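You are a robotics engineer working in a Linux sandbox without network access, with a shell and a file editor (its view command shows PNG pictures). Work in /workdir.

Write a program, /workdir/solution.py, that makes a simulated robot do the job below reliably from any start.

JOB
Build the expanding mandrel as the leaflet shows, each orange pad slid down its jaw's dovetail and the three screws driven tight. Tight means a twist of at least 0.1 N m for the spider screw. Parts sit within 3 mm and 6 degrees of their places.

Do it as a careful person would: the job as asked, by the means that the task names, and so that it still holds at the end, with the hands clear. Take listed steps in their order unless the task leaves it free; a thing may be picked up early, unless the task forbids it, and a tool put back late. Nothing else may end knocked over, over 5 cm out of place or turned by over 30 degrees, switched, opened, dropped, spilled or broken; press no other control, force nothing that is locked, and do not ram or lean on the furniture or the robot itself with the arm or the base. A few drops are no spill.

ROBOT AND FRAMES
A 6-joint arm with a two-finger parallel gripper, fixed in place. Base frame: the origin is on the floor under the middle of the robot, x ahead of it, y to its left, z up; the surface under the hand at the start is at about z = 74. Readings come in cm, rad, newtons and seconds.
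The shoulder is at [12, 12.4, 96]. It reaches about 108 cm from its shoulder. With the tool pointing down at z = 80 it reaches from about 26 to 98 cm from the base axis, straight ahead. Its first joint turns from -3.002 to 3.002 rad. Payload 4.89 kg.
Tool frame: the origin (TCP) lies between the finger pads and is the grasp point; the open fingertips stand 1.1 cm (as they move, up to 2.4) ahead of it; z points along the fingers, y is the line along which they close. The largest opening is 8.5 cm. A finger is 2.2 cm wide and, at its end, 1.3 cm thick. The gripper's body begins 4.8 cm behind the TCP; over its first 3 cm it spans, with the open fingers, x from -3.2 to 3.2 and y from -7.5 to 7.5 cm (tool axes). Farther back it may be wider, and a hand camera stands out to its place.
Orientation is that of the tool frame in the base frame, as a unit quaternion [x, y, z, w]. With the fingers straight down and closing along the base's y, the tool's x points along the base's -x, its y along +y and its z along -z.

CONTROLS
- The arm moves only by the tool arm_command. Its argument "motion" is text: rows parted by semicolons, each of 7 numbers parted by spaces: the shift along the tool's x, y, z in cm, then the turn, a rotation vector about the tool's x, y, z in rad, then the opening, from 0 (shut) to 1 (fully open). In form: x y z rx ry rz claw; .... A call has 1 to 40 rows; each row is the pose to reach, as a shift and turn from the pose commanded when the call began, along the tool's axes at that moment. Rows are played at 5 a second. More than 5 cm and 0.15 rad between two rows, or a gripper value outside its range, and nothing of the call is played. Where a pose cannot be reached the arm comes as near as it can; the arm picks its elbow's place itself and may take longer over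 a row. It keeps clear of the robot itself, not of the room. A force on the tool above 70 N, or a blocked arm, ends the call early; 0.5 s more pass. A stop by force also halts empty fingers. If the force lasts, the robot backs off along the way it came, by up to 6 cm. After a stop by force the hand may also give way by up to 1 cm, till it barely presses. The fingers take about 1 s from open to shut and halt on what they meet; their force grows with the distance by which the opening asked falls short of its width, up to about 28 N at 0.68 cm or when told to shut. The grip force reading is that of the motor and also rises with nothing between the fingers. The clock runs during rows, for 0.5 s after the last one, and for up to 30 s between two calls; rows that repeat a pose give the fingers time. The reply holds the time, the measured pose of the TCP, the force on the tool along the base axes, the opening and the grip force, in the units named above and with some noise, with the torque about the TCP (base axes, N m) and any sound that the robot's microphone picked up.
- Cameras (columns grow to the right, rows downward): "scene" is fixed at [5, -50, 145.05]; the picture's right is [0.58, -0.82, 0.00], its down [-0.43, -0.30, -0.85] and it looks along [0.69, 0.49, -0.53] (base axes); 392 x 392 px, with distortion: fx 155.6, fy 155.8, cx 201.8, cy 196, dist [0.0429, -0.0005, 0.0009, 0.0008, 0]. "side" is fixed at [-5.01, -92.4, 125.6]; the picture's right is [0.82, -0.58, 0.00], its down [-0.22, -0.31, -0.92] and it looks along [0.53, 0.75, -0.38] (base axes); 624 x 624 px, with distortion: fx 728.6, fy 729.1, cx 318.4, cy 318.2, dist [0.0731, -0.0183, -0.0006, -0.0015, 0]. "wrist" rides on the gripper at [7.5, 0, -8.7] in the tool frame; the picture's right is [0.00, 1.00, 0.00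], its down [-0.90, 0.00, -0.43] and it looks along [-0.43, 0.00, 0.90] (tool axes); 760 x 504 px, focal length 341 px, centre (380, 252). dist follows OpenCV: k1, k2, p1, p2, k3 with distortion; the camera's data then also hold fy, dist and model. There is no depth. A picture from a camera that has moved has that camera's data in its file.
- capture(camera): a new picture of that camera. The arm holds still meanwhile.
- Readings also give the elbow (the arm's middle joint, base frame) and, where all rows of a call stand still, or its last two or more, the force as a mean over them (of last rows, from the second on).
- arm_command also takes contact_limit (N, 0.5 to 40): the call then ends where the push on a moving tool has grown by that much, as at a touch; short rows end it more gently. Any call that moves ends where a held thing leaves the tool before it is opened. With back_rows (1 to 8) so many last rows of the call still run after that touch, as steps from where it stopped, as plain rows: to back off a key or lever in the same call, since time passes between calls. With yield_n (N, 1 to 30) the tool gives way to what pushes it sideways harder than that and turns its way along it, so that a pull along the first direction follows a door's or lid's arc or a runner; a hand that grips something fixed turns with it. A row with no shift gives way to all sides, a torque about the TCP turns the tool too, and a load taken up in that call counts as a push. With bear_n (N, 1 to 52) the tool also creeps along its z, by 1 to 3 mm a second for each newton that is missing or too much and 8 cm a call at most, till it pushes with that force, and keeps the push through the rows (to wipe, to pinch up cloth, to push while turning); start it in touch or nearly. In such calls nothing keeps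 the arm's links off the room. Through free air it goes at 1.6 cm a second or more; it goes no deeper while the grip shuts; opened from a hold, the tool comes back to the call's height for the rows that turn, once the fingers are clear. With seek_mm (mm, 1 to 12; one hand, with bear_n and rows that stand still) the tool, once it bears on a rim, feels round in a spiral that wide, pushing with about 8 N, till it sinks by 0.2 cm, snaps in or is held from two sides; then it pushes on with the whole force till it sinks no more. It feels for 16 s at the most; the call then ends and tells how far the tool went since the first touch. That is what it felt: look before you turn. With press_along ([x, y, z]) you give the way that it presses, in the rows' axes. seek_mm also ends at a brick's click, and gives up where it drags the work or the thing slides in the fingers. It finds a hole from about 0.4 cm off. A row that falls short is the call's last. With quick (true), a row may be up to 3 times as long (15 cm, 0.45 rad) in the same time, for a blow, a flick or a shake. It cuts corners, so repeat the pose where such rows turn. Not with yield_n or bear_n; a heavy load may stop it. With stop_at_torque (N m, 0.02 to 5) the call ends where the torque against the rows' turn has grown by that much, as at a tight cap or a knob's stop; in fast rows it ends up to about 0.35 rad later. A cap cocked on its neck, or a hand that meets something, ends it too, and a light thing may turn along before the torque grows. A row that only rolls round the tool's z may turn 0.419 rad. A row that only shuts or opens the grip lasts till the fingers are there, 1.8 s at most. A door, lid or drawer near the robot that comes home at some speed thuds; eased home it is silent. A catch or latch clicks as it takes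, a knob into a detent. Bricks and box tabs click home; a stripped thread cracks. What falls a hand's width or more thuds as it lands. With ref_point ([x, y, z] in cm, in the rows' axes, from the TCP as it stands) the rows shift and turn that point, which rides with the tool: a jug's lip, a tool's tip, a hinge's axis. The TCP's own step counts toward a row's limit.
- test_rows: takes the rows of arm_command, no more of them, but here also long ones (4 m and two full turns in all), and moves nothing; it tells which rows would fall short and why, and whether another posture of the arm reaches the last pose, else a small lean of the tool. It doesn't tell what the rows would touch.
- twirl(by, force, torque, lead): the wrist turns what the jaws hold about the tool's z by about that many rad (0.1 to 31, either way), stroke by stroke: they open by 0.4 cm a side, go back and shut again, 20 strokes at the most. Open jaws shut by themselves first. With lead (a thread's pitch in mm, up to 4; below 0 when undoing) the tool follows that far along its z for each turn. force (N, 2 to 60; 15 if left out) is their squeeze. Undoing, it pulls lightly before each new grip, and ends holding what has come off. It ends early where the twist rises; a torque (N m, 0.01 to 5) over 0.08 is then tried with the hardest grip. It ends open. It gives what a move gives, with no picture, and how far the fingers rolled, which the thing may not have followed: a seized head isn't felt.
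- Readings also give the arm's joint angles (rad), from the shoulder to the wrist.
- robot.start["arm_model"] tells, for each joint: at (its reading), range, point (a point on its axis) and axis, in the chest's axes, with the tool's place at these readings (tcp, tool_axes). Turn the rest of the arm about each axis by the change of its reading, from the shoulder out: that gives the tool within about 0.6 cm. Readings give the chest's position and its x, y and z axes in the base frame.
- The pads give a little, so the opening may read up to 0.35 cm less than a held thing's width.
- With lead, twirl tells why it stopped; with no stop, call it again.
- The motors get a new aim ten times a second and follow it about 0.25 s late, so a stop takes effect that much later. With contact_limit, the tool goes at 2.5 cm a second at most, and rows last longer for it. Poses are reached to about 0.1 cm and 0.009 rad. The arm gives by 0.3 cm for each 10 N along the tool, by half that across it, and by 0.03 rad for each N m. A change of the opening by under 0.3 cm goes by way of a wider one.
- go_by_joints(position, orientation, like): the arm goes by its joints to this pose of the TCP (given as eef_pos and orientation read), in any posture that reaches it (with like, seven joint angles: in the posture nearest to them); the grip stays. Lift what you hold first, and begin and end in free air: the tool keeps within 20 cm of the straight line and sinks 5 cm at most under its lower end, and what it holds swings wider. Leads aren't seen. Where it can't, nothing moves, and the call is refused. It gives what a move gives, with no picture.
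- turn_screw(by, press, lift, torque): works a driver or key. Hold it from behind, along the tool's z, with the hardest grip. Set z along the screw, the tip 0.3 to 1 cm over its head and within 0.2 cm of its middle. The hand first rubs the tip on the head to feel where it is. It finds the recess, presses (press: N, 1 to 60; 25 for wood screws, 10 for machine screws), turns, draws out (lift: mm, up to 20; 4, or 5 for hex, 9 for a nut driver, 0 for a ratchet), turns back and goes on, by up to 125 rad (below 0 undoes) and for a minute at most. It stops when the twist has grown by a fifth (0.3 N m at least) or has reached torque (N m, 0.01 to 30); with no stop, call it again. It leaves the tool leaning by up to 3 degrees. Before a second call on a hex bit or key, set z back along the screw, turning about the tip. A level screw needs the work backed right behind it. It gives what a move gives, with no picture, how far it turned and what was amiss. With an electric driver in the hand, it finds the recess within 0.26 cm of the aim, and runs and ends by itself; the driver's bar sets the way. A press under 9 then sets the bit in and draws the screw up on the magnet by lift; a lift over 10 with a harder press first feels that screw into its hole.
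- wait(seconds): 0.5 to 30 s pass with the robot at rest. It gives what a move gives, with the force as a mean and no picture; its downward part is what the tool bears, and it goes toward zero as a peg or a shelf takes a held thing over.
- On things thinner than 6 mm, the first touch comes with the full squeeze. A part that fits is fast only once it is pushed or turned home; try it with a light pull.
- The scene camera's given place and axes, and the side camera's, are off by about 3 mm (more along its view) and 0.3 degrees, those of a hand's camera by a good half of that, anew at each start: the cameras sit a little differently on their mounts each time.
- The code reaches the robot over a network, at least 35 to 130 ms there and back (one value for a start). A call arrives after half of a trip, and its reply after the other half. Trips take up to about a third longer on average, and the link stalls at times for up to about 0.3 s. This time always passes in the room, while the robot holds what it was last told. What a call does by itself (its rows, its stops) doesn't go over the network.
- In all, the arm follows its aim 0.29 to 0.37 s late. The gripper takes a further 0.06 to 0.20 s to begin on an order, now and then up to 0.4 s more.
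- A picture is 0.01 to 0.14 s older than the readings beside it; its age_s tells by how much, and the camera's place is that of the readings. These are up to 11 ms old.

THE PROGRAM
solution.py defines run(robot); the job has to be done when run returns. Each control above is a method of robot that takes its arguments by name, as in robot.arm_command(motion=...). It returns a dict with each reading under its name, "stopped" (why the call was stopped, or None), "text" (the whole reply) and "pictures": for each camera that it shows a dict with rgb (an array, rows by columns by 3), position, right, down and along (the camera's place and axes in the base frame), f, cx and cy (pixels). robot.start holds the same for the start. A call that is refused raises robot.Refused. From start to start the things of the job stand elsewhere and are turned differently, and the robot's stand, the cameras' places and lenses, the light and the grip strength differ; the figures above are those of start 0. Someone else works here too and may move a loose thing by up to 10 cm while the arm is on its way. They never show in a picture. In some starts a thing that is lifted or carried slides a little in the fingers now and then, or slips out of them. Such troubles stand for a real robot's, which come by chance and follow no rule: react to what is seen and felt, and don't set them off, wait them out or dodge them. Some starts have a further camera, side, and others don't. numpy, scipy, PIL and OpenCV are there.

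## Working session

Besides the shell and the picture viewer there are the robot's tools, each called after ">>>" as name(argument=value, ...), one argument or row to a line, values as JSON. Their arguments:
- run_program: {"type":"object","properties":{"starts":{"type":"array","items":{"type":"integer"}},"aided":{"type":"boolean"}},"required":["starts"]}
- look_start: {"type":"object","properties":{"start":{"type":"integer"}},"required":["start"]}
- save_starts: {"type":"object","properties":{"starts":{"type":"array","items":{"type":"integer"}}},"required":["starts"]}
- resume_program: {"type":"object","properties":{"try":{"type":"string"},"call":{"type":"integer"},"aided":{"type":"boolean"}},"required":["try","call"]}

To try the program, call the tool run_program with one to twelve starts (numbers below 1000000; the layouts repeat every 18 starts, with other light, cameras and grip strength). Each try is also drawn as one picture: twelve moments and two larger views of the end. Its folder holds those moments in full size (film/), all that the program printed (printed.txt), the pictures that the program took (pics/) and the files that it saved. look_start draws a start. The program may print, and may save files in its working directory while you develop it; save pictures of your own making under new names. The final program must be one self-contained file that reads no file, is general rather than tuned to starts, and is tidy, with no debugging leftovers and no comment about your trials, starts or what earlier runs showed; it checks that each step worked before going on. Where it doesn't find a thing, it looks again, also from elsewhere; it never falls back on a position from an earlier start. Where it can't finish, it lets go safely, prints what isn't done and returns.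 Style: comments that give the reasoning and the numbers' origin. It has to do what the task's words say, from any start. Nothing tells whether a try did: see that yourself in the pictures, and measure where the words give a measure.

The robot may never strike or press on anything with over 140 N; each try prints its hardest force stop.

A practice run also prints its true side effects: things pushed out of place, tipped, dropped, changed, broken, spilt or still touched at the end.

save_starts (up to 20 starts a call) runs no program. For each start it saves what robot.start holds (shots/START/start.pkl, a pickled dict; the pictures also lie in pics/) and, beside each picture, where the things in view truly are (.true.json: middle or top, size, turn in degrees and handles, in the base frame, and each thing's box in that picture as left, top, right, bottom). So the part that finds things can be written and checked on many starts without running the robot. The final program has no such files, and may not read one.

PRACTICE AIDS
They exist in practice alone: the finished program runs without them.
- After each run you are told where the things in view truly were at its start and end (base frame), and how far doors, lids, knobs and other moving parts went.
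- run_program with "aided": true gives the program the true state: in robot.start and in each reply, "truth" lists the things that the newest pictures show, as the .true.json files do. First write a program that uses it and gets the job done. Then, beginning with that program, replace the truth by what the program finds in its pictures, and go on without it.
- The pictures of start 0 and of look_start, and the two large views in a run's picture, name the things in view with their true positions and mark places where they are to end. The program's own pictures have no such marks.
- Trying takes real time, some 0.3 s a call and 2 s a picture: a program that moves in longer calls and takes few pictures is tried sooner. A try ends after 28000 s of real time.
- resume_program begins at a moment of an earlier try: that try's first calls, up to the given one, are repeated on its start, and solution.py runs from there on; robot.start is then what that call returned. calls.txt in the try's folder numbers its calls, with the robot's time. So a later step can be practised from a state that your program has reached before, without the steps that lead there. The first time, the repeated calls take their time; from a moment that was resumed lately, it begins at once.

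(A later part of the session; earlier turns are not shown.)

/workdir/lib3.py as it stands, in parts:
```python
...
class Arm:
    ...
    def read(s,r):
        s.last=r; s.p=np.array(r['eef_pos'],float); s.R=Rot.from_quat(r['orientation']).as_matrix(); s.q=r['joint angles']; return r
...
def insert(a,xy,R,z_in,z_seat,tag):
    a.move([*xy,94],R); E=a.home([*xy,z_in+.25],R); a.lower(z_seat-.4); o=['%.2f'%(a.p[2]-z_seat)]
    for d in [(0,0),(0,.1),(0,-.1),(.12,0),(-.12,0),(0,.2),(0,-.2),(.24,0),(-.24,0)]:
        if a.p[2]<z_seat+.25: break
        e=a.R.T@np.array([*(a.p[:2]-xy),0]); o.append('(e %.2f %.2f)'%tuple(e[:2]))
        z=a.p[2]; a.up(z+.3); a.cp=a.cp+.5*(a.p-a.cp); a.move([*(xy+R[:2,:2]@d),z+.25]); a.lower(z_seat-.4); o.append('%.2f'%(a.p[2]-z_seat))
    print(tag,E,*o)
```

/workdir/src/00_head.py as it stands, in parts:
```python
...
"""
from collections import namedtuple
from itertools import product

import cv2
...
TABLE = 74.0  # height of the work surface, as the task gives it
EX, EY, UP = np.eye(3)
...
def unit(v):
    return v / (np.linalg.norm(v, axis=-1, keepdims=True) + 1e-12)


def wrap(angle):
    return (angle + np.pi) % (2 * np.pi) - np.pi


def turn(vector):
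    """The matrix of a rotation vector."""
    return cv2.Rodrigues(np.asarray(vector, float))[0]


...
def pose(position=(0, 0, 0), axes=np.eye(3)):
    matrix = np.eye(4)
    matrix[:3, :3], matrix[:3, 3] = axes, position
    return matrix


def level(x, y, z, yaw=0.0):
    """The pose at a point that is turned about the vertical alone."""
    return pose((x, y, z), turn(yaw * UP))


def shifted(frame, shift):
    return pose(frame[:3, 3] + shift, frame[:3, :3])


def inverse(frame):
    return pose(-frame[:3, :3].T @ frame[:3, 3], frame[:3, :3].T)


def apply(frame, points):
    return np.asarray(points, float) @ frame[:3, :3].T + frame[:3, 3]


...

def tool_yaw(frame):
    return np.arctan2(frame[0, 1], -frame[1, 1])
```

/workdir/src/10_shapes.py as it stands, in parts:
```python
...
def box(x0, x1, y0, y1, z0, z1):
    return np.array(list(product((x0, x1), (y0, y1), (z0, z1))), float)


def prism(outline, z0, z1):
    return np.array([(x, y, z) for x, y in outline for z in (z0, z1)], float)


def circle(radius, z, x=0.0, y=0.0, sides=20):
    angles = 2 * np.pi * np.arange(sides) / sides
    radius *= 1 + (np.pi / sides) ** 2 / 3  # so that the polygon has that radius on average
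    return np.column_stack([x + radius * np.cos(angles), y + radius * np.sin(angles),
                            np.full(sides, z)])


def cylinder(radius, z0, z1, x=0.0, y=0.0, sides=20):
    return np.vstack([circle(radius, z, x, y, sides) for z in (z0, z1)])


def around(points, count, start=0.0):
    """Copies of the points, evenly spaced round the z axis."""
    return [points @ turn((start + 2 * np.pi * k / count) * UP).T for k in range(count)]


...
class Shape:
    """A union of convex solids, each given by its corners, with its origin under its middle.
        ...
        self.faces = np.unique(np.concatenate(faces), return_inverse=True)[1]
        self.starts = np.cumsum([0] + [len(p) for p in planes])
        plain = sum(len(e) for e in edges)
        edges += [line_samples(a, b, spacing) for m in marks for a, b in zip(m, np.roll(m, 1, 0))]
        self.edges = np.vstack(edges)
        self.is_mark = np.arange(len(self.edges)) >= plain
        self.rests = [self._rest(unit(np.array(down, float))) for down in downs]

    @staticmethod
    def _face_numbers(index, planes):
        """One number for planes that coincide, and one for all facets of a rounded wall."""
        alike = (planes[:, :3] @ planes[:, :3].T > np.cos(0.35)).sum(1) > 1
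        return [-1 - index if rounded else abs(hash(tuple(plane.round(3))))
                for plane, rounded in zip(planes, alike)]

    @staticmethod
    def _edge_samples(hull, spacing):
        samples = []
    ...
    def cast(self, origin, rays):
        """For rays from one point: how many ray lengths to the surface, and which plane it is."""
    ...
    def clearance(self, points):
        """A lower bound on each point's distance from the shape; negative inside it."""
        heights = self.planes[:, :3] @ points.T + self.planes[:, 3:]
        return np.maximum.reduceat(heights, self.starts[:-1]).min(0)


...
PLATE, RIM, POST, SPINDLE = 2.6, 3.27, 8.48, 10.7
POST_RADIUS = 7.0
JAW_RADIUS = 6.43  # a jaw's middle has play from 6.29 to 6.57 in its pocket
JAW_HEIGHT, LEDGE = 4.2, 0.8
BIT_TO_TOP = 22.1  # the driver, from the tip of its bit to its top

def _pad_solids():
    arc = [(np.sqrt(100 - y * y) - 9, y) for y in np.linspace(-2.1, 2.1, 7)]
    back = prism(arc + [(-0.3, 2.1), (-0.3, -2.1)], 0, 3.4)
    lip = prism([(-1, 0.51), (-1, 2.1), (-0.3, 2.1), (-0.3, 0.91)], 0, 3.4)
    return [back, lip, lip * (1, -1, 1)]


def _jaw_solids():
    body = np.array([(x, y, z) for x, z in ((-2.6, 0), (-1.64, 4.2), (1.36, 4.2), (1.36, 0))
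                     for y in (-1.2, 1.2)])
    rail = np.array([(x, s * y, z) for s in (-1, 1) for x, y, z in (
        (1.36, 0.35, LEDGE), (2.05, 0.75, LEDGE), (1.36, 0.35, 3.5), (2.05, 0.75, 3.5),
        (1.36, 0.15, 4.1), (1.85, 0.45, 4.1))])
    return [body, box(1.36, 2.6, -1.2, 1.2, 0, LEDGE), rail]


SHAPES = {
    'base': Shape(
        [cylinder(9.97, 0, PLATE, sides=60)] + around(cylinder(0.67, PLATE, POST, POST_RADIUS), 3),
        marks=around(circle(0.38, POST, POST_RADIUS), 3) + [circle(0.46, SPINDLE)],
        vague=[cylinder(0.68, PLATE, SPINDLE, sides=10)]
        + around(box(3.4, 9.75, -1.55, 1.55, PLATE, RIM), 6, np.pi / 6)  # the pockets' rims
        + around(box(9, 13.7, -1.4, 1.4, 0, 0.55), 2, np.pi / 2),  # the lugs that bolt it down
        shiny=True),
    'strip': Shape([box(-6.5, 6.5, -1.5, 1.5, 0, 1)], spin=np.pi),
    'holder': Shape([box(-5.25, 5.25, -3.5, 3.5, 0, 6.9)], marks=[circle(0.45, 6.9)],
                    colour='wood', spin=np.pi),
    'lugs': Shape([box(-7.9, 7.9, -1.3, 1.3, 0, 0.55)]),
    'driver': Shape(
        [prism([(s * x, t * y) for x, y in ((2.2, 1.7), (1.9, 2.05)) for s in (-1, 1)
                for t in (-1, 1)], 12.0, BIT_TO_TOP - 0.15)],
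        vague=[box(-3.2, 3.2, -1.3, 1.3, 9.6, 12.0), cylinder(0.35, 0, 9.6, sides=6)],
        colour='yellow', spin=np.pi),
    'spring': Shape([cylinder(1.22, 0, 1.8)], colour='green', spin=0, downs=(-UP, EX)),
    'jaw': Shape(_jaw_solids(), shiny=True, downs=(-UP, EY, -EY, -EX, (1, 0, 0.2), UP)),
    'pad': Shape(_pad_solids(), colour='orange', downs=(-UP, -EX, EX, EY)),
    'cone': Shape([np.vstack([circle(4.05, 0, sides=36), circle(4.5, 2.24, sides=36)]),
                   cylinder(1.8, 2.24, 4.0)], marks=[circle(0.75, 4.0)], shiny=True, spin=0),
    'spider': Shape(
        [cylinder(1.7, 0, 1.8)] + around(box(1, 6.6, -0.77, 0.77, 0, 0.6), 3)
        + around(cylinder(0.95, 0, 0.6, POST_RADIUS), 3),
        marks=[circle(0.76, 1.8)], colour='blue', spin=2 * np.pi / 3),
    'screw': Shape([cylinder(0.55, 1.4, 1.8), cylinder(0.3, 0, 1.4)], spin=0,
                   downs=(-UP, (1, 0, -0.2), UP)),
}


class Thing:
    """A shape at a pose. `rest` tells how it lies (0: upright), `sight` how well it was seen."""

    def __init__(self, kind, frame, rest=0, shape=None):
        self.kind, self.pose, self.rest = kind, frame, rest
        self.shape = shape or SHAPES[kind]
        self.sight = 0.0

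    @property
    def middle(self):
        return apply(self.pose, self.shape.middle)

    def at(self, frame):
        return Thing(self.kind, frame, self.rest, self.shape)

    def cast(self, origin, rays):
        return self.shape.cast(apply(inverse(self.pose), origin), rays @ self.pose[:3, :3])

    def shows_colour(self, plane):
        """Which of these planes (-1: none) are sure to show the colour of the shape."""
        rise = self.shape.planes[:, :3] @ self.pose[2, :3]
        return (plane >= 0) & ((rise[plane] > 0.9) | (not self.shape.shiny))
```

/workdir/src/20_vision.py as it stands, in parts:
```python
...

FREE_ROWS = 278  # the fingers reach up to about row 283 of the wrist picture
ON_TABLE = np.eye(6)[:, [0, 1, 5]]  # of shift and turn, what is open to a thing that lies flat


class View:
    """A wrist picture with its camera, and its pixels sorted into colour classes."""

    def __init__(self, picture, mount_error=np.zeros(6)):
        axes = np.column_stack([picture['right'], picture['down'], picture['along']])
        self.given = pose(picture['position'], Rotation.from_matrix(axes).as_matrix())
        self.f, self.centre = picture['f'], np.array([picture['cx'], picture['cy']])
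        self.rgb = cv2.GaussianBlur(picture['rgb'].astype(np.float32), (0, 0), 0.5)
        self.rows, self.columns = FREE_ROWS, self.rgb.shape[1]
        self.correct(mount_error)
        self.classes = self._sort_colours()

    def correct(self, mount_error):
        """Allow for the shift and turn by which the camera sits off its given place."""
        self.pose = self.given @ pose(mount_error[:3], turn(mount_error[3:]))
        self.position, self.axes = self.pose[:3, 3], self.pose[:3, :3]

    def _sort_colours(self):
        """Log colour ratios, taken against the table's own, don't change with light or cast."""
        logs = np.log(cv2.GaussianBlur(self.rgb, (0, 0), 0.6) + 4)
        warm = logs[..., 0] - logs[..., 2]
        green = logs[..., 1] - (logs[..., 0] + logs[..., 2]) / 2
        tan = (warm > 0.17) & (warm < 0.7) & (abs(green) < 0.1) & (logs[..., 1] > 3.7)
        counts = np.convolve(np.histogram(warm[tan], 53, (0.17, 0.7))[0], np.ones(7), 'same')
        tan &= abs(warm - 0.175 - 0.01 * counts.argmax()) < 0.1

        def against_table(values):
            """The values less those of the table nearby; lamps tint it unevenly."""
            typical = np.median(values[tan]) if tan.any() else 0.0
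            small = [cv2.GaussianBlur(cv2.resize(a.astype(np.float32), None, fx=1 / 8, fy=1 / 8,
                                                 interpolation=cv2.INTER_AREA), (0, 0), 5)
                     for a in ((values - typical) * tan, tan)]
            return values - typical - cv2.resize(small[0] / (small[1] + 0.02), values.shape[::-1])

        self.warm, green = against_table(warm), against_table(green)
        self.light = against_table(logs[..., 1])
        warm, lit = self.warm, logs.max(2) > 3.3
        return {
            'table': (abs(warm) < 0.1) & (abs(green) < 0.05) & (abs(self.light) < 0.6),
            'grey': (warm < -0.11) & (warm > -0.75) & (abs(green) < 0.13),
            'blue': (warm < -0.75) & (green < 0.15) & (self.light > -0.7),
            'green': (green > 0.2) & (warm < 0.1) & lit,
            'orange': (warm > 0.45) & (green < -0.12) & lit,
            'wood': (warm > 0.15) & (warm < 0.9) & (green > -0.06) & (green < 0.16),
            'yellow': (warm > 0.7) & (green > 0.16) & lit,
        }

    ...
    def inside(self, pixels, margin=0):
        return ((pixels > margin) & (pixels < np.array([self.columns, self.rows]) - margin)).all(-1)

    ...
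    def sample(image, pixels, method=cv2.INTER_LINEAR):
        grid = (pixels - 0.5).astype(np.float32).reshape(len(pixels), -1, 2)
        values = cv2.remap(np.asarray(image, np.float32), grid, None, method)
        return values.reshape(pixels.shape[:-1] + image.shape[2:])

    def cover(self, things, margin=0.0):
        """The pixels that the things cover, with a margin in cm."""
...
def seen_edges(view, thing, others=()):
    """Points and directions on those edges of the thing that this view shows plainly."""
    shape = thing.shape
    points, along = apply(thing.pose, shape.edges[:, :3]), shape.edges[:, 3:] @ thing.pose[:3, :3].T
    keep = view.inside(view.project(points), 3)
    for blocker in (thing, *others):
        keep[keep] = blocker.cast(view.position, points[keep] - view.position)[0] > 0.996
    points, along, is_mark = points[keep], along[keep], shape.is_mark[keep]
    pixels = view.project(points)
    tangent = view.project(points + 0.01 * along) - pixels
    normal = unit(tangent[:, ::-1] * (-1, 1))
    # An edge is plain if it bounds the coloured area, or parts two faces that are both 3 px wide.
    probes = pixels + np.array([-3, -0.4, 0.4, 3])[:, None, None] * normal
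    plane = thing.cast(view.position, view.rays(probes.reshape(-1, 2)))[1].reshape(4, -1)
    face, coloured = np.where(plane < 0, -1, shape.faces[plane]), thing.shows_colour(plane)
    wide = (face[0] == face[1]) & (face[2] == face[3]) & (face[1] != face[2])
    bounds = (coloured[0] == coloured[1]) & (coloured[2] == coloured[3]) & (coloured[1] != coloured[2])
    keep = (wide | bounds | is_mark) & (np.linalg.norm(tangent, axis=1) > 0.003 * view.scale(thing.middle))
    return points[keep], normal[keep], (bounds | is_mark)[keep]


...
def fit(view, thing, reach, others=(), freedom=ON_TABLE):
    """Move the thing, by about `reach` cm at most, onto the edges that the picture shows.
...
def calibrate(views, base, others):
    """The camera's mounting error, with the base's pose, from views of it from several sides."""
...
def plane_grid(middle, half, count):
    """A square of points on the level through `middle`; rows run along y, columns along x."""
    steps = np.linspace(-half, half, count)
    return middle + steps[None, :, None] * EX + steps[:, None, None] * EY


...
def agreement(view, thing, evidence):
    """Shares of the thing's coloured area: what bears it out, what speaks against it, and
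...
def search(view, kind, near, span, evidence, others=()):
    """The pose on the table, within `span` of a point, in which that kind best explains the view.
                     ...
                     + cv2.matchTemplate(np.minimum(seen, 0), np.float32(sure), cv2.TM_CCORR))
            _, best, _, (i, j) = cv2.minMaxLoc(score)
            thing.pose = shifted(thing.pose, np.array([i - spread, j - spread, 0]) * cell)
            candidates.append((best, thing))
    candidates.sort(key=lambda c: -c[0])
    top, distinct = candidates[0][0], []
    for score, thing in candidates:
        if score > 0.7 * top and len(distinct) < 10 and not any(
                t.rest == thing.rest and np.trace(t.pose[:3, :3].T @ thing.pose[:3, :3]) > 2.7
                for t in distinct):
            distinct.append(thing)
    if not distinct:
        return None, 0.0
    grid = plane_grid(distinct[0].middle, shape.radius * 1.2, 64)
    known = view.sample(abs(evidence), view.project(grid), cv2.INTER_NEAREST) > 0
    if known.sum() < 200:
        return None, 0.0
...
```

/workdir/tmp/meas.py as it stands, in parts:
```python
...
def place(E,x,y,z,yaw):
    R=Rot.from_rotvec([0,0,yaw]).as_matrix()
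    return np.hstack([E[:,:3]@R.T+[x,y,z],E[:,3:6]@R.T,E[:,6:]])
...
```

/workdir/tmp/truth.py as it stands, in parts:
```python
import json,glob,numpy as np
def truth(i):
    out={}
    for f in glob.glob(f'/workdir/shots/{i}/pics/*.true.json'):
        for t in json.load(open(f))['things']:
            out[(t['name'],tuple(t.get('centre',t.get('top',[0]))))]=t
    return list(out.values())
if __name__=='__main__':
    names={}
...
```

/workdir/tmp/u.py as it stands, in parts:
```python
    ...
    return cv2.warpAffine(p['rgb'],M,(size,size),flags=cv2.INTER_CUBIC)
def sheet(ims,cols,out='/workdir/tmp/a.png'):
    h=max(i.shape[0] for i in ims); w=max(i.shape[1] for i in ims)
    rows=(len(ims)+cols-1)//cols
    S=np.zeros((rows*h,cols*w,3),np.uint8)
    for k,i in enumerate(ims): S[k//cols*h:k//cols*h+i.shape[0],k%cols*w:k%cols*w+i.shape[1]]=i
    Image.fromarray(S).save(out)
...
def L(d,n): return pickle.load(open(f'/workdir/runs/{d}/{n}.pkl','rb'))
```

```bash
cd /workdir; python3 - <<'E'
s=open('src/00_head.py').read()
s=s.replace("from collections import namedtuple\n","from collections import namedtuple\nfrom functools import lru_cache\n")
s=s.replace('''def tool_yaw(frame):
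    return np.arctan2(frame[0, 1], -frame[1, 1])
''','''def tool_angles(frame):
    """The yaw and pitch of a tool pose whose fingers close along a level line."""
    yaw = np.arctan2(frame[0, 1], -frame[1, 1])
    return yaw, np.arctan2(-frame[:2, 2] @ (np.cos(yaw), np.sin(yaw)), -frame[2, 2])


def angle_between(a, b):
    """By how much two poses are turned against each other."""
    return np.arccos(np.clip((np.trace(a[:3, :3].T @ b[:3, :3]) - 1) / 2, -1, 1))
''')
open('src/00_head.py','w').write(s)

s=open('src/10_shapes.py').read()
a=s.index("SHAPES = {"); b=s.index("class Thing:")
s=s[:a]+'''SHAPES = {
    'base': Shape(
        [cylinder(9.97, 0, PLATE, sides=60)] + around(cylinder(0.67, PLATE, POST, POST_RADIUS), 3),
        marks=around(circle(0.38, POST, POST_RADIUS), 3) + [circle(0.46, SPINDLE)],
        vague=[cylinder(0.68, PLATE, SPINDLE, sides=10)]
        + around(box(3.4, 9.75, -1.55, 1.55, PLATE, RIM), 6, np.pi / 6),  # the pockets' rims
        shiny=True, spin=2 * np.pi / 3),
    'base lugs': Shape([box(-13.7, 13.7, -1.4, 1.4, 0, 1)]),
    'holder': Shape([box(-3.5, 3.5, -5.25, 5.25, 0, HOLDER)], marks=[circle(0.45, HOLDER)],
                    colour='wood', spin=np.pi),
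    'holder lugs': Shape([box(-1.3, 1.3, -7.9, 7.9, 0, 1)]),
    'driver': Shape(
        [prism([(s * x, t * y) for x, y in ((2.2, 1.7), (1.9, 2.05)) for s in (-1, 1)
                for t in (-1, 1)], 12.0, BIT_TO_TOP - 0.15), cylinder(0.3, 0, 7.5, sides=12)],
        vague=[box(-3.2, 3.2, -1.3, 1.3, 9.6, 12.0), cylinder(1.3, 7.5, 9.6, sides=8)],
        colour='yellow', spin=np.pi),
    'leaflet': Shape([np.array([(x, y, z) for x, z in ((0, 0), (15, 27), (17, 27), (17, 0))
                                for y in (-21, 21)], float)]),
    'strip': Shape([box(-6.5, 6.5, -1.5, 1.5, 0, 1)], spin=np.pi),
    'spring': Shape([cylinder(1.22, 0, 1.8)], colour='green', spin=0, downs=(-UP, EX)),
    'jaw': Shape(_jaw_solids(), shiny=True, downs=(-UP, EY, -EY, -EX, (1, 0, 0.2), UP)),
    'pad': Shape(_pad_solids(), colour='orange', downs=(-UP, -EX, EX, EY)),
    'cone': Shape([np.vstack([circle(4.05, 0, sides=36), circle(4.5, 2.24, sides=36)]),
                   cylinder(1.8, 2.24, 4.0)], marks=[circle(0.75, 4.0)], shiny=True, spin=0),
    'spider': Shape(
        [cylinder(1.7, 0, 1.8)] + around(box(1, 6.6, -0.77, 0.77, 0, EYE), 3)
        + around(cylinder(0.95, 0, EYE, POST_RADIUS), 3),
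        marks=[circle(0.76, 1.8)], colour='blue', spin=2 * np.pi / 3),
    'screw': Shape([cylinder(0.53, 1.4, 1.8), cylinder(0.28, 0, 1.4)], spin=0,
                   downs=(-UP, (1, 0, -0.2))),
}

FULLY_OPEN = 8.5
GAPS = (0, 1.1, 2.4, 3.4, 4.2, 6, 7.3, FULLY_OPEN)


def tip_depth(gap):
    """How far the fingertips stand ahead of the TCP; the fingers swing back as they open."""
    return np.interp(gap, GAPS, (2.38, 2.43, 2.4, 2.31, 2.22, 1.87, 1.53, 1.1))


@lru_cache(maxsize=None)
def hand_shape(gap):
    """The gripper at an opening, in the tool frame."""
    half, tip = gap / 2, tip_depth(gap)
    link = np.interp(gap, GAPS, (-0.25, -0.44, -0.75, -1.05, -1.35, -2.1, -2.8, -3.5))
    finger = [box(-1.1, 1.1, half, half + 0.65, tip - 0.6, tip),
              box(-1.1, 1.1, half, half + 1.3, tip - 3.8, tip - 0.6),
              box(-1.3, 1.3, half + 0.3, half + 3.2, -5, tip - 3.3),
              box(-1.95, 1.95, half, half + 1.6, -5, tip - 3.75),
              box(-0.5, 0.5, half + 2.4, half + 3.95, -5, link)]
    body = [box(-1, 1, -7.5, 7.5, -9.5, -4.8), box(-0.7, 0.7, 5.9, 7.5, -4.8, -3.5),
            box(-0.7, 0.7, -7.5, -5.9, -4.8, -3.5), box(-3.2, 3.2, -3.8, 3.8, -10, -4.8),
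            cylinder(4, -20, -10, sides=8), box(-5.5, -3, -1.8, 1.8, -12, -8.4),
            box(3, 10, -2.3, 2.3, -13, -8.4)]  # the last is the camera
    return Shape(finger + [solid * (1, -1, 1) for solid in finger] + body)


'''+s[b:]
s=s.replace("JAW_HEIGHT, LEDGE = 4.2, 0.8\nBIT_TO_TOP = 22.1  # the driver, from the tip of its bit to its top",
"LEDGE = 0.8  # the step on a jaw on which its pad comes to rest\nEYE = 0.6  # thickness of the spider's arms\nHOLDER, BIT_TO_TOP = 6.9, 22.1  # height of the driver's block, and the driver's length")
s=s.replace("for y in (-1.2, 1.2)])","for y in (-1.18, 1.18)])").replace("box(1.36, 2.6, -1.2, 1.2, 0, LEDGE)","box(1.36, 2.6, -1.18, 1.18, 0, LEDGE)")
s=s.replace('''        return (plane >= 0) & ((rise[plane] > 0.9) | (not self.shape.shiny))
''','''        return (plane >= 0) & ((rise[plane] > 0.9) | (not self.shape.shiny))


def hidden(things, eye, points):
    """Which of the points lie behind one of the things, as seen from the eye."""
    rays, behind = points - eye, np.zeros(len(points), bool)
    directions = unit(rays)
    for thing in things:
        toward = thing.middle - eye
        near = toward @ toward - (directions @ toward) ** 2 < thing.shape.radius ** 2
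        if near.any():
            behind[near] |= thing.cast(eye, rays[near])[0] < 0.996
    return behind
''')
open('src/10_shapes.py','w').write(s)

s=open('src/20_vision.py').read()
a=s.index("FREE_ROWS"); b=s.index("    def _sort_colours")
s=s[:a]+'''ON_TABLE = np.eye(6)[:, [0, 1, 5]]  # of shift and turn, what is open to a thing that lies flat


def camera_pose(picture):
    axes = np.column_stack([picture['right'], picture['down'], picture['along']])
    return pose(picture['position'], Rotation.from_matrix(axes).as_matrix())


class Camera:
    """The wrist camera's lens at a pose. `free` marks the pixels that the hand doesn't hide."""

    def __init__(self, picture, frame, free=None):
        self.f, self.centre = picture['f'], np.array([picture['cx'], picture['cy']])
        self.size, self.free = np.array(picture['rgb'].shape[1::-1]), free
        self.position, self.axes = frame[:3, 3], frame[:3, :3]

    def project(self, points):
        local = (points - self.position) @ self.axes
        return self.centre + self.f * local[..., :2] / np.maximum(local[..., 2:], 0.5)

    def rays(self, pixels):
        flat = (np.asarray(pixels, float) - self.centre) / self.f
        return np.concatenate([flat, np.ones_like(flat[..., :1])], -1) @ self.axes.T

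    def on_plane(self, pixels, z):
        rays = self.rays(pixels)
        return self.position + rays * (z - self.position[2]) / np.minimum(rays[..., 2:], -0.05)

    def shows(self, points):
        """Which points fall on free pixels; those at the border are not free."""
        pixels = np.clip(self.project(points), 0, self.size - 1).astype(int)
        return self.free[pixels[..., 1], pixels[..., 0]]

    def scale(self, points):
        """Pixels to the cm at these points."""
        return self.f / np.maximum(np.linalg.norm(points - self.position, axis=-1), 1.0)

    def pixel_grid(self, step=1):
        return np.dstack(np.meshgrid(*[np.arange(step / 2, n, step) for n in self.size]))

    def unhidden(self, hand):
        """The pixels that are more than 8 px from the hand and 4 px from the border."""
        pixels = self.pixel_grid(4)
        plane = hand.cast(self.position, self.rays(pixels.reshape(-1, 2)))[1]
        free = cv2.erode(np.uint8(plane.reshape(pixels.shape[:2]) < 0), np.ones((5, 5)))
        free[[0, -1]] = free[:, [0, -1]] = 0
        return cv2.resize(free, tuple(map(int, self.size)), interpolation=cv2.INTER_NEAREST) > 0


class View(Camera):
    """A wrist picture with its camera, and its pixels sorted into colour classes."""

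    def __init__(self, picture, free, mount_error):
        self.given = camera_pose(picture)
        super().__init__(picture, self.given, free)
        self.correct(mount_error)
        self.rgb = cv2.GaussianBlur(picture['rgb'].astype(np.float32), (0, 0), 0.5)
        self.classes = {name: mask & free for name, mask in self._sort_colours().items()}

    def correct(self, mount_error):
        """Allow for the shift and turn by which the camera sits off its given place."""
        frame = self.given @ pose(mount_error[:3], turn(mount_error[3:]))
        self.position, self.axes = frame[:3, 3], frame[:3, :3]

'''+s[b:]
a=s.index("        return {\n            'table'"); b=s.index("    @staticmethod\n    def sample")
s=s[:a]+'''        # The spring is hollow and open between its coils, so its outline is filled in.
        coils = cv2.morphologyEx(np.uint8((green > 0.16) & (warm < 0.1) & lit), cv2.MORPH_CLOSE,
                                 np.ones((5, 5)))
        for outline in cv2.findContours(coils, cv2.RETR_EXTERNAL, cv2.CHAIN_APPROX_SIMPLE)[0]:
            cv2.fillConvexPoly(coils, cv2.convexHull(outline), 1)
        plain = coils == 0
        # Typical warmth against the table: steel -0.3, spider -0.8, pads 1.2, the block 0.4.
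        return {
            'table': plain & (abs(warm) < 0.1) & (abs(green) < 0.05) & (abs(self.light + 0.1) < 0.6),
            'grey': plain & (warm < -0.11) & (warm > -0.6) & (abs(green) < 0.13),
            'blue': (warm < -0.55) & (green < 0.15) & (self.light > -0.5),
            'green': ~plain,
            'orange': (warm > 0.6) & (green < -0.05),
            'wood': (warm > 0.15) & (warm < 0.9) & (green > -0.05) & (green < 0.16) & lit,
            'yellow': (warm > 0.7) & (green > 0.16) & lit,
        }

'''+s[b:]
s=s.replace('''    keep = view.inside(view.project(points), 3)
    for blocker in (thing, *others):
        keep[keep] = blocker.cast(view.position, points[keep] - view.position)[0] > 0.996
''','''    keep = view.shows(points) & ~hidden((thing, *others), view.position, points)
''')
s=s.replace("t.rest == thing.rest and np.trace(t.pose[:3, :3].T @ thing.pose[:3, :3]) > 2.7","t.rest == thing.rest and angle_between(t.pose, thing.pose) < 0.45")
open('src/20_vision.py','w').write(s)
E
cat > src/30_world.py <<'E'
# ---------------------------------------------------------------------------------------------
# What is known of the bench
# ---------------------------------------------------------------------------------------------

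PARTS = {'spring': 1, 'jaw': 6, 'pad': 6, 'cone': 1, 'spider': 1, 'screw': 3}  # in leaflet order

# For a patch of colour: the kinds that it may be, by the radius in cm of a circle that fits in.
SUSPECTS = (('grey', 'cone', 2.6, 7), ('grey', 'jaw', 0.8, 4), ('grey', 'strip', 1.1, 2.6),
            ('grey', 'screw', 0.25, 1), ('orange', 'pad', 0.5, 4), ('blue', 'spider', 0.9, 3),
            ('green', 'spring', 0.6, 2.5))

CELLS = plane_grid(np.array([0, 0, TABLE]), 130, 261)  # a map of the bench in cells of 1 cm


def largest_patch(mask):
    count, labels, stats, _ = cv2.connectedComponentsWithStats(np.uint8(mask))
    return labels == 1 + stats[1:, cv2.CC_STAT_AREA].argmax() if count > 1 else mask


def opened(mask, size):
    """The mask without whatever is narrower than `size`."""
    return cv2.morphologyEx(np.uint8(mask), cv2.MORPH_OPEN, np.ones((size, size))) > 0


class World:
    """The bench top, the fixed things on it, the parts that are fitted and those still loose."""

    def __init__(self):
        self.fixed, self.fitted, self.loose = {}, [], []
        self.bare = np.zeros(CELLS.shape[:2], bool)  # cells that were seen to be bench top
        self.inset = np.zeros(CELLS.shape[:2], np.float32)  # a cell's distance from the edge
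        self.sight = np.zeros(CELLS.shape[:2])  # the best px to the cm at which a cell was seen

    def things(self, but=()):
        return [t for t in (*self.fixed.values(), *self.fitted, *self.loose) if t not in but]

    def missing(self):
        known = [thing.kind for thing in self.fitted + self.loose]
        return [kind for kind, count in PARTS.items() if known.count(kind) < count]

    def inset_at(self, points):
        return View.sample(self.inset, points[..., :2] - CELLS[0, 0, :2] + 0.5)

    def map_bench(self, view):
        self.bare |= view.sample(view.classes['table'], view.project(CELLS)) > 0.9
        cells = np.argwhere(largest_patch(opened(self.bare, 3)))[:, ::-1]
        top = np.zeros(self.bare.shape, np.uint8)
        if len(cells):
            cv2.fillConvexPoly(top, cv2.convexHull(np.int32(cells)), 1)
        self.inset = cv2.distanceTransform(top, cv2.DIST_L2, 3)

    def unexplained(self, view, but=()):
        """Pixels that look onto the bench top past all known things."""
        on_bench = self.inset_at(view.on_plane(view.pixel_grid(4), TABLE)) > 1
        on_bench = cv2.resize(np.uint8(on_bench), view.free.shape[::-1]) > 0
        return view.free & on_bench & ~view.cover(self.things(but), 0.25)

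    @staticmethod
    def evidence(view, kind, unexplained):
        """+1 where the picture has the colour of that kind, -1 on bare bench, else 0."""
        return (np.float32(view.classes[SHAPES[kind].colour]) - view.classes['table']) * unexplained

    def match(self, view, kind, near, span, unexplained, but=()):
        """A thing of that kind near a point and its merit, if the view bears one out."""
        evidence = self.evidence(view, kind, unexplained)
        thing, support = search(view, kind, near, span, evidence, self.things(but))
        if thing is None:
            return None, 0.0
        share, against, spill = agreement(view, thing, evidence)
        thing.sight = view.scale(thing.middle) * share * min(1.0, support + 0.3)
        sound = share > 0.55 and against < 0.25 and spill < 0.3 and support > 0.4
        return (thing, support + share - against - 2 * spill) if sound else (None, 0.0)

    def find_fixed(self, views, kind, least_radius):
        """The best match of a large thing in any of the views."""
        found = [(None, 0.0)]
        for view in views:
            unexplained = self.unexplained(view)
            patches = self.patches(view, view.classes[SHAPES[kind].colour] & unexplained, 2)
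            found += [self.match(view, kind, middle, radius, unexplained)
                      for middle, radius in patches if radius > least_radius]
        return max(found, key=lambda match: match[1])[0]

    @staticmethod
    def patches(view, mask, limit):
        """Middle and radius of the largest circles that fit into the mask, one after another.

        The caller may clear more of the mask between two of them.
        """
        for _ in range(limit):
            depth = cv2.distanceTransform(
                cv2.morphologyEx(np.uint8(mask), cv2.MORPH_CLOSE, np.ones((3, 3))), cv2.DIST_L2, 3)
            _, px, _, pixel = cv2.minMaxLoc(depth)
            if px < 2.5:
                return
            middle = view.on_plane(np.add(pixel, 0.5), TABLE + 1.5)
            mask &= cv2.circle(np.ones(mask.shape, np.uint8), pixel, int(1.5 * px) + 1, 0, -1) > 0
            yield middle, px / view.scale(middle)

    def add_base(self, views):
        """Find the base, and along which of its pockets the lugs lie that bolt it down."""
        base = self.find_fixed(views, 'base', 6)
        if base is None:
            return False
        ends = [apply(base.pose @ level(0, 0, 0, yaw), box(-13, 13, -0.8, 0.8, 0, 0.5))
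                for yaw in np.pi / 6 + np.pi / 3 * np.arange(3)]
        bare = [View.sample(self.bare, points[:, :2] - CELLS[0, 0, :2]).sum() for points in ends]
        yaw = np.pi / 6 + np.pi / 3 * np.argmin(bare)
        self.fixed.update({'base': base,
                           'base lugs': Thing('base lugs', base.pose @ level(0, 0, 0, yaw))})
        return True

    def add_holder(self, views):
        """Find the block; the driver stands in it with its bit 0.5 cm over the bench."""
        holder = self.find_fixed(views, 'holder', 1.5)
        if holder is None:
            return False
        self.fixed.update({'holder': holder, 'holder lugs': Thing('holder lugs', holder.pose),
                           'driver': Thing('driver', shifted(holder.pose, 0.5 * UP))})
        return True

    def add_leaflet(self, views):
        """The leaflet is the one large stretch of the bench that no view shows bare."""
        covered = ~self.bare & (self.inset > 1)
        for thing in self.things():
            covered[covered] = thing.shape.clearance(
                apply(inverse(thing.pose), CELLS[covered] + 0.3 * UP)) > 2
        cells = CELLS[largest_patch(opened(covered, 4))][:, :2]
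        if len(cells) < 120:
            return
        corners = cv2.boxPoints(cv2.minAreaRect(np.float32(cells))).astype(float)
        sides = sorted(zip(corners, np.roll(corners, 1, 0)), key=lambda s: -np.hypot(*(s[0] - s[1])))
        foot = min((np.mean(side, 0) for side in sides[:2]), key=np.linalg.norm)
        back = corners.mean(0) - foot
        leaflet = Thing('leaflet', level(*foot, TABLE, np.arctan2(back[1], back[0])))
        fit(max(views, key=lambda view: len(seen_edges(view, leaflet)[0])), leaflet, 2.5,
            self.things())
        self.fixed['leaflet'] = leaflet

    def see(self, view):
        """Bring the list of loose things up to date with a picture."""
        for thing in list(self.loose):
            self._review(view, thing)
        for colour in dict.fromkeys(suspect[0] for suspect in SUSPECTS):
            self._discover(view, colour)
        self.map_bench(view)
        cells = (self.inset > 0) & view.shows(CELLS)
        cells[cells] = ~hidden(self.things(), view.position, CELLS[cells] + UP)
        self.sight[cells] = np.maximum(self.sight[cells], view.scale(CELLS[cells]))

    def _review(self, view, thing):
        """Forget a thing that has gone; measure it again if this view is clearly better."""
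        if not view.shows(thing.middle):
            return
        unexplained = self.unexplained(view, [thing])
        share, against, _ = agreement(view, thing, self.evidence(view, thing.kind, unexplained))
        sight = view.scale(thing.middle) * share
        if against > 0.35 and view.scale(thing.middle) > 0.4 * thing.sight:
            self.loose.remove(thing)
        elif sight > 1.35 * thing.sight:
            better = self.match(view, thing.kind, thing.middle, 1.0, unexplained, [thing])[0]
            if better is not None and better.sight > thing.sight:
                thing.pose, thing.rest, thing.sight = better.pose, better.rest, better.sight

    def _discover(self, view, colour):
        unexplained = self.unexplained(view)
        mask = view.classes[colour] & unexplained
        for middle, radius in self.patches(view, mask, 12):
            found = [self.match(view, kind, middle, 0.5 + 0.6 * SHAPES[kind].radius, unexplained)
                     for shade, kind, low, high in SUSPECTS
                     if shade == colour and low < radius < high and view.scale(middle) > 6]
            thing = max(found, key=lambda match: match[1], default=(None,))[0]
            if thing is not None and self._admit(thing):
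                unexplained = self.unexplained(view)
                mask &= unexplained

    def _admit(self, thing):
        """Two things can't share a place: the larger or the better seen one is believed."""
        points = apply(thing.pose, thing.shape.skeleton)
        rivals = [other for other in self.things()
                  if other.shape.clearance(apply(inverse(other.pose), points)).min() < -0.4
                  or thing.shape.clearance(apply(inverse(thing.pose), [other.middle]))[0] < 0]
        if any(other not in self.loose
               or other.sight * other.shape.radius > thing.sight * thing.shape.radius
               for other in rivals):
            return False
        self.loose = [other for other in self.loose if other not in rivals] + [thing]
        return True


E
cat > tmp/t1.py <<'E'
import sys,time,glob; sys.path.insert(0,'/workdir/tmp')
from u import L,sheet,pic
import pickle
src=''.join(open(f).read() for f in sorted(glob.glob('/workdir/src/[0-8]*.py'))); t0=time.time(); exec(compile(src,'sol','exec'))
np.set_printoptions(suppress=True,precision=3,linewidth=200)
H0=np.array([-.048,.157,.33,.0035,-.001,.0015])
MOUNT=pose((7.5,0,-8.75),np.column_stack([(0,1,0),(-.9028,0,-.4301),(-.4301,0,.9028)]))
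_F={}
def mkview(p,err=np.zeros(6),gap=8.5):
    if gap not in _F: _F[gap]=Camera(p,MOUNT).unhidden(Thing('hand',pose(),shape=hand_shape(gap)))
    return View(p,_F[gap],err)
def draw(v,things,X=None,half=None,size=400,others=(),mask=False):
    rgb=v.rgb.copy()
    if mask: rgb[~v.free]=rgb[~v.free]*.7+(0,0,70)
    if X is None: s=1; o=np.zeros(2); im=np.ascontiguousarray(rgb.clip(0,255).astype('u1'))
    else:
        u=v.project(np.array(X,float)); half*=v.scale(np.array(X,float)); s=size/(2*half); o=u-half
        im=cv2.warpAffine(rgb,np.array([[s,0,(.5-o[0])*s-.5],[0,s,(.5-o[1])*s-.5]]),(size,size),flags=cv2.INTER_CUBIC).clip(0,255).astype('u1')
    for t in things:
        P,n,sure=seen_edges(v,t,others)
        for q,k in zip((v.project(P)-o)*s-.5,sure): cv2.circle(im,(int(q[0]*16),int(q[1]*16)),18 if s>1 else 9,(0,255,0) if k else (255,0,255),-1,cv2.LINE_AA,4)
        if X is None and len(P) and t.kind in ('screw','strip','cone'): cv2.putText(im,t.kind+str(t.rest),tuple(int(a) for a in v.project(t.middle)+8),0,.4,(255,255,0))
    return im
def yawof(t): return np.degrees(np.arctan2(t.pose[1,0],t.pose[0,0]))
def kindof(n): return [k for k in ('screw','jaw','pad','spider','cone','spring') if k in n][0]
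def compare(w,T):
    out=[]; used=[]; E=[]
    for t in T:
        k=kindof(t['name']); c=np.array(t['centre'][:2]); C=[x for x in w.loose if x.kind==k]
        m=min(C,key=lambda x:np.linalg.norm(x.pose[:2,3]-c),default=None); d=np.linalg.norm(m.pose[:2,3]-c) if m else 99
        if d>2.5: out.append(f'MISS {k} {c}'); continue
        used.append(m)
        dy=abs(np.degrees(wrap(np.radians(yawof(m)-t['yaw'])))) if k in('jaw','pad') else 0
        if k!='spider': E.append((d,dy))
        if k!='spider' and (d>.35 or dy>5) or (m.rest>0)!=(t['tilt']>20): out.append(f'BAD {k} {c} d{d:.2f} y{dy:.0f} rest{m.rest} tilt{t["tilt"]}')
    out+=[f'extra {x.kind} {x.pose[:2,3].round(1)} r{x.rest} s{x.sight:.0f}' for x in w.loose if x not in used and x.kind!='strip']
    return np.median(E,0).round(2),out
E
cat > tmp/t4.py <<'E'
exec(open('t1.py').read())
from truth import truth
ims=[]
for N in map(int,sys.argv[1:]):
    t0=time.time(); V=[mkview(L(f'005_start{N}',n)['pictures']['wrist']) for n in ('high','s0','s1','s2','s3','s4','s5')]
    w=World()
    for v in V: w.map_bench(v)
    ok=w.add_base(V[:3]),w.add_holder(V[:3]); w.add_leaflet(V)
    err=calibrate(V,w.fixed['base'],[t for t in w.things() if 'base' not in t.kind]); t1=time.time()
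    for v in V[1:]: w.see(v)
    b=w.fixed['base']; rel=lambda k:(apply(inverse(b.pose),w.fixed[k].pose[:3,3])[:2].round(1),round(yawof(w.fixed[k])-yawof(b)))if k in w.fixed else None
    print(N,ok,b.pose[:2,3],round(yawof(b),1),rel('holder'),rel('leaflet'),err*[1,1,1,1e3,1e3,1e3],'%.0fs %.0fs'%(t1-t0,time.time()-t1),[t.kind for t in w.loose].count('strip'),*compare(w,truth(N)),flush=True)
    ims.append(draw(V[0],w.things(),mask=True)); pickle.dump(([(k,t.pose) for k,t in w.fixed.items()],[(t.kind,t.pose,t.rest) for t in w.loose],w.bare,w.inset),open(f'world{N}.pkl','wb'))
sheet(ims[:4],2)
E
cd tmp; python3 t4.py 14 7 1 10
```

```text
14 (True, True) [29.35  70.036] 30.0 (array([25.6,  2.2]), 60) (array([18., 28.]), 60) [-0.004  0.211 -0.072 -2.541  2.65  -0.873] 5s 25s 1 [0.25 0.29] ['extra screw [58.9 82.6] r0 s5']
7 (True, True) [70.387 18.778] 105.0 (array([-10.7, -23.5]), -60) (array([ 25.9, -24. ]), -60) [-0.007  0.117  0.117  2.621  1.416  3.458] 5s 31s 2 [0.14 0.2 ] ['MISS pad [67.4  5.7]', 'BAD screw [76.2 28.2] d0.88 y0 rest1 tilt78', 'extra screw [72.1  7.8] r0 s8', 'extra screw [58.3 30. ] r0 s7', 'extra screw [62.5 28.7] r1 s3', 'extra screw [80.2 10.9] r1 s3', 'extra screw [62.1 26.4] r1 s4']
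1 (True, True) [60.519 18.762] 105.0 (array([-10.4, -23.5]), -60) (array([ 17.1, -29. ]), -60) [-0.176 -0.154  0.03  -1.236 -1.883 -0.867] 4s 25s 1 [0.14 0.27] ['extra screw [75.9 -4.4] r0 s8', 'extra screw [59.5 29.5] r0 s8', 'extra screw [70.4 10.8] r1 s3']
10 (True, True) [ 41.887 -29.479] 60.0 (array([-10.9, -23.5]), -60) (array([  5.6, -35.3]), -60) [-0.011  0.077 -0.061 -0.113  3.223 -1.336] 4s 33s 2 [0.15 0.32] ['MISS jaw [ 34.6 -64.8]', 'MISS pad [ 32.1 -24.2]', 'BAD spring [61.3 -5.4] d0.44 y0 rest0 tilt0', 'extra screw [ 42.9 -17.9] r0 s7', 'extra jaw [78.2 -6.7] r2 s3']
```

View /workdir/tmp/a.png

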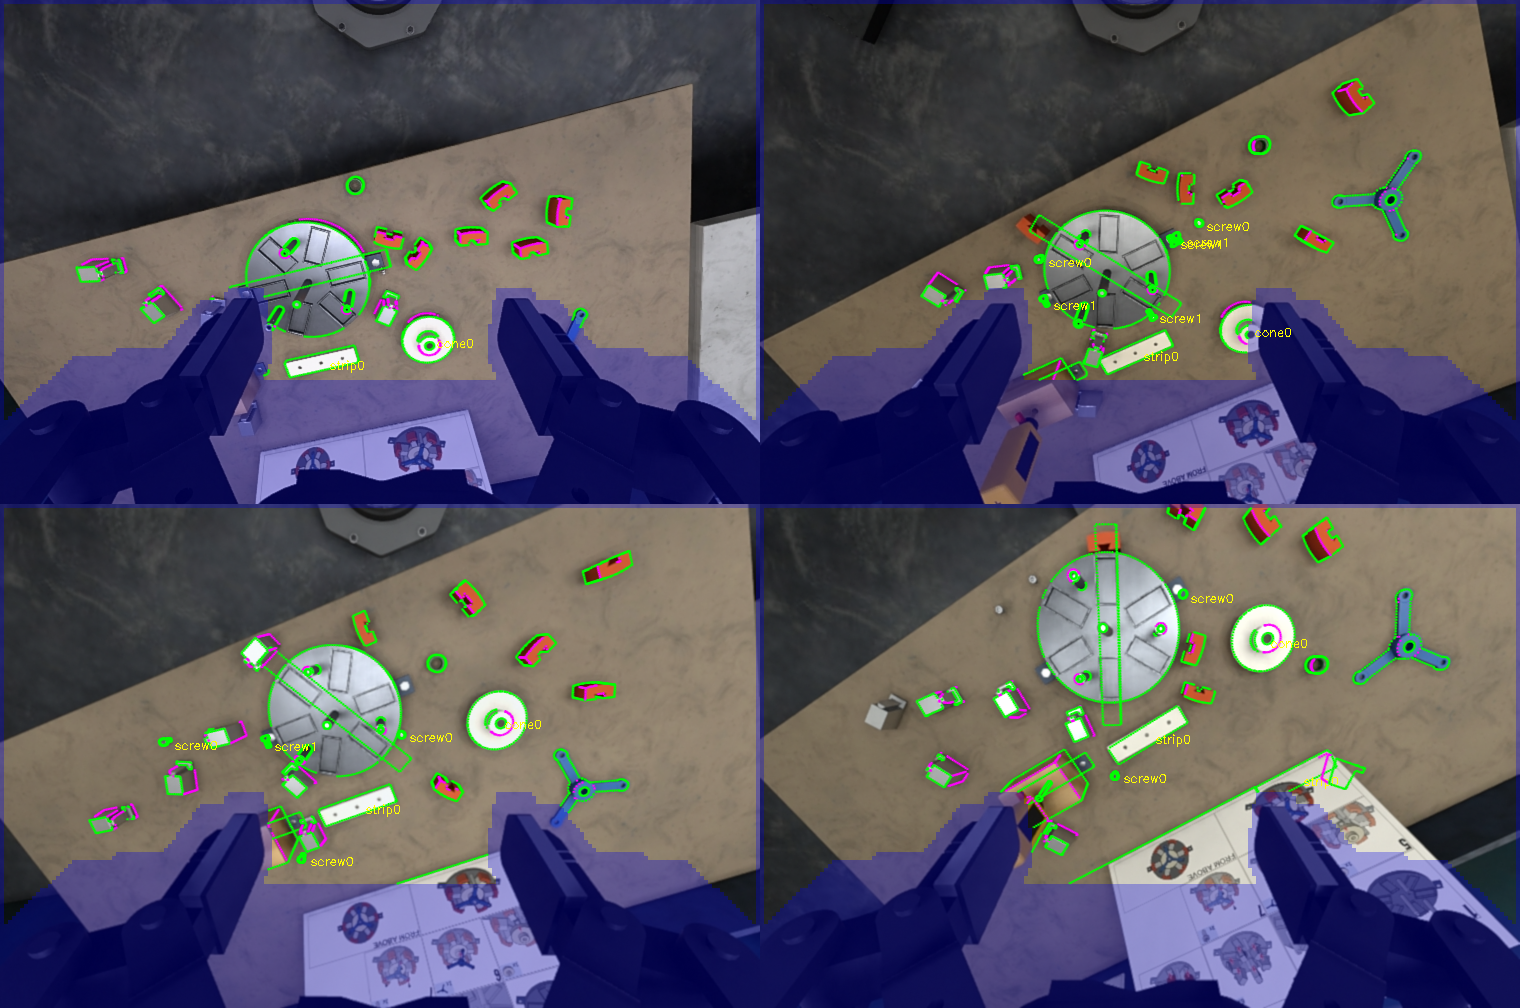

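```bash
cd /workdir/tmp; cat > t5.py <<'E'
exec(open('t1.py').read())
ims=[]
for n in ('before','gripped','held','aim1'):
    p=L('016_start54',n)['pictures']['wrist']; ims.append(cv2.resize(p['rgb'][40:340,230:530],(480,480),interpolation=cv2.INTER_CUBIC))
for n in ('drivero0','drivero1'):
    try: p=pic('004',n); ims.append(cv2.resize(p['rgb'][0:400,180:580],(480,480)))
    except Exception as e: print(e)
sheet(ims,3)
E
python3 t5.py; ls ../runs/004_start0 | tr '\n' ' '
```

```text
base0.pkl base1.pkl base2.pkl base3.pkl base4.pkl base5.pkl baseo0.pkl baseo1.pkl baseo2.pkl calls.txt cone0.pkl cone1.pkl coneo.pkl driver0.pkl driver1.pkl driver2.pkl drivero0.pkl drivero1.pkl film film.png jaw0.pkl jaw1.pkl jaw2.pkl jaw3.pkl jaw4.pkl jaw5.pkl jawo0.pkl jawo1.pkl pad0.pkl pad1.pkl pad2.pkl pad3.pkl pad4.pkl pad5.pkl pado0.pkl pado1.pkl pics printed.txt screw0.pkl screwo.pkl solution.py spider0.pkl spider1.pkl spider2.pkl spidero.pkl spring0.pkl spring1.pkl springo.pkl 
```

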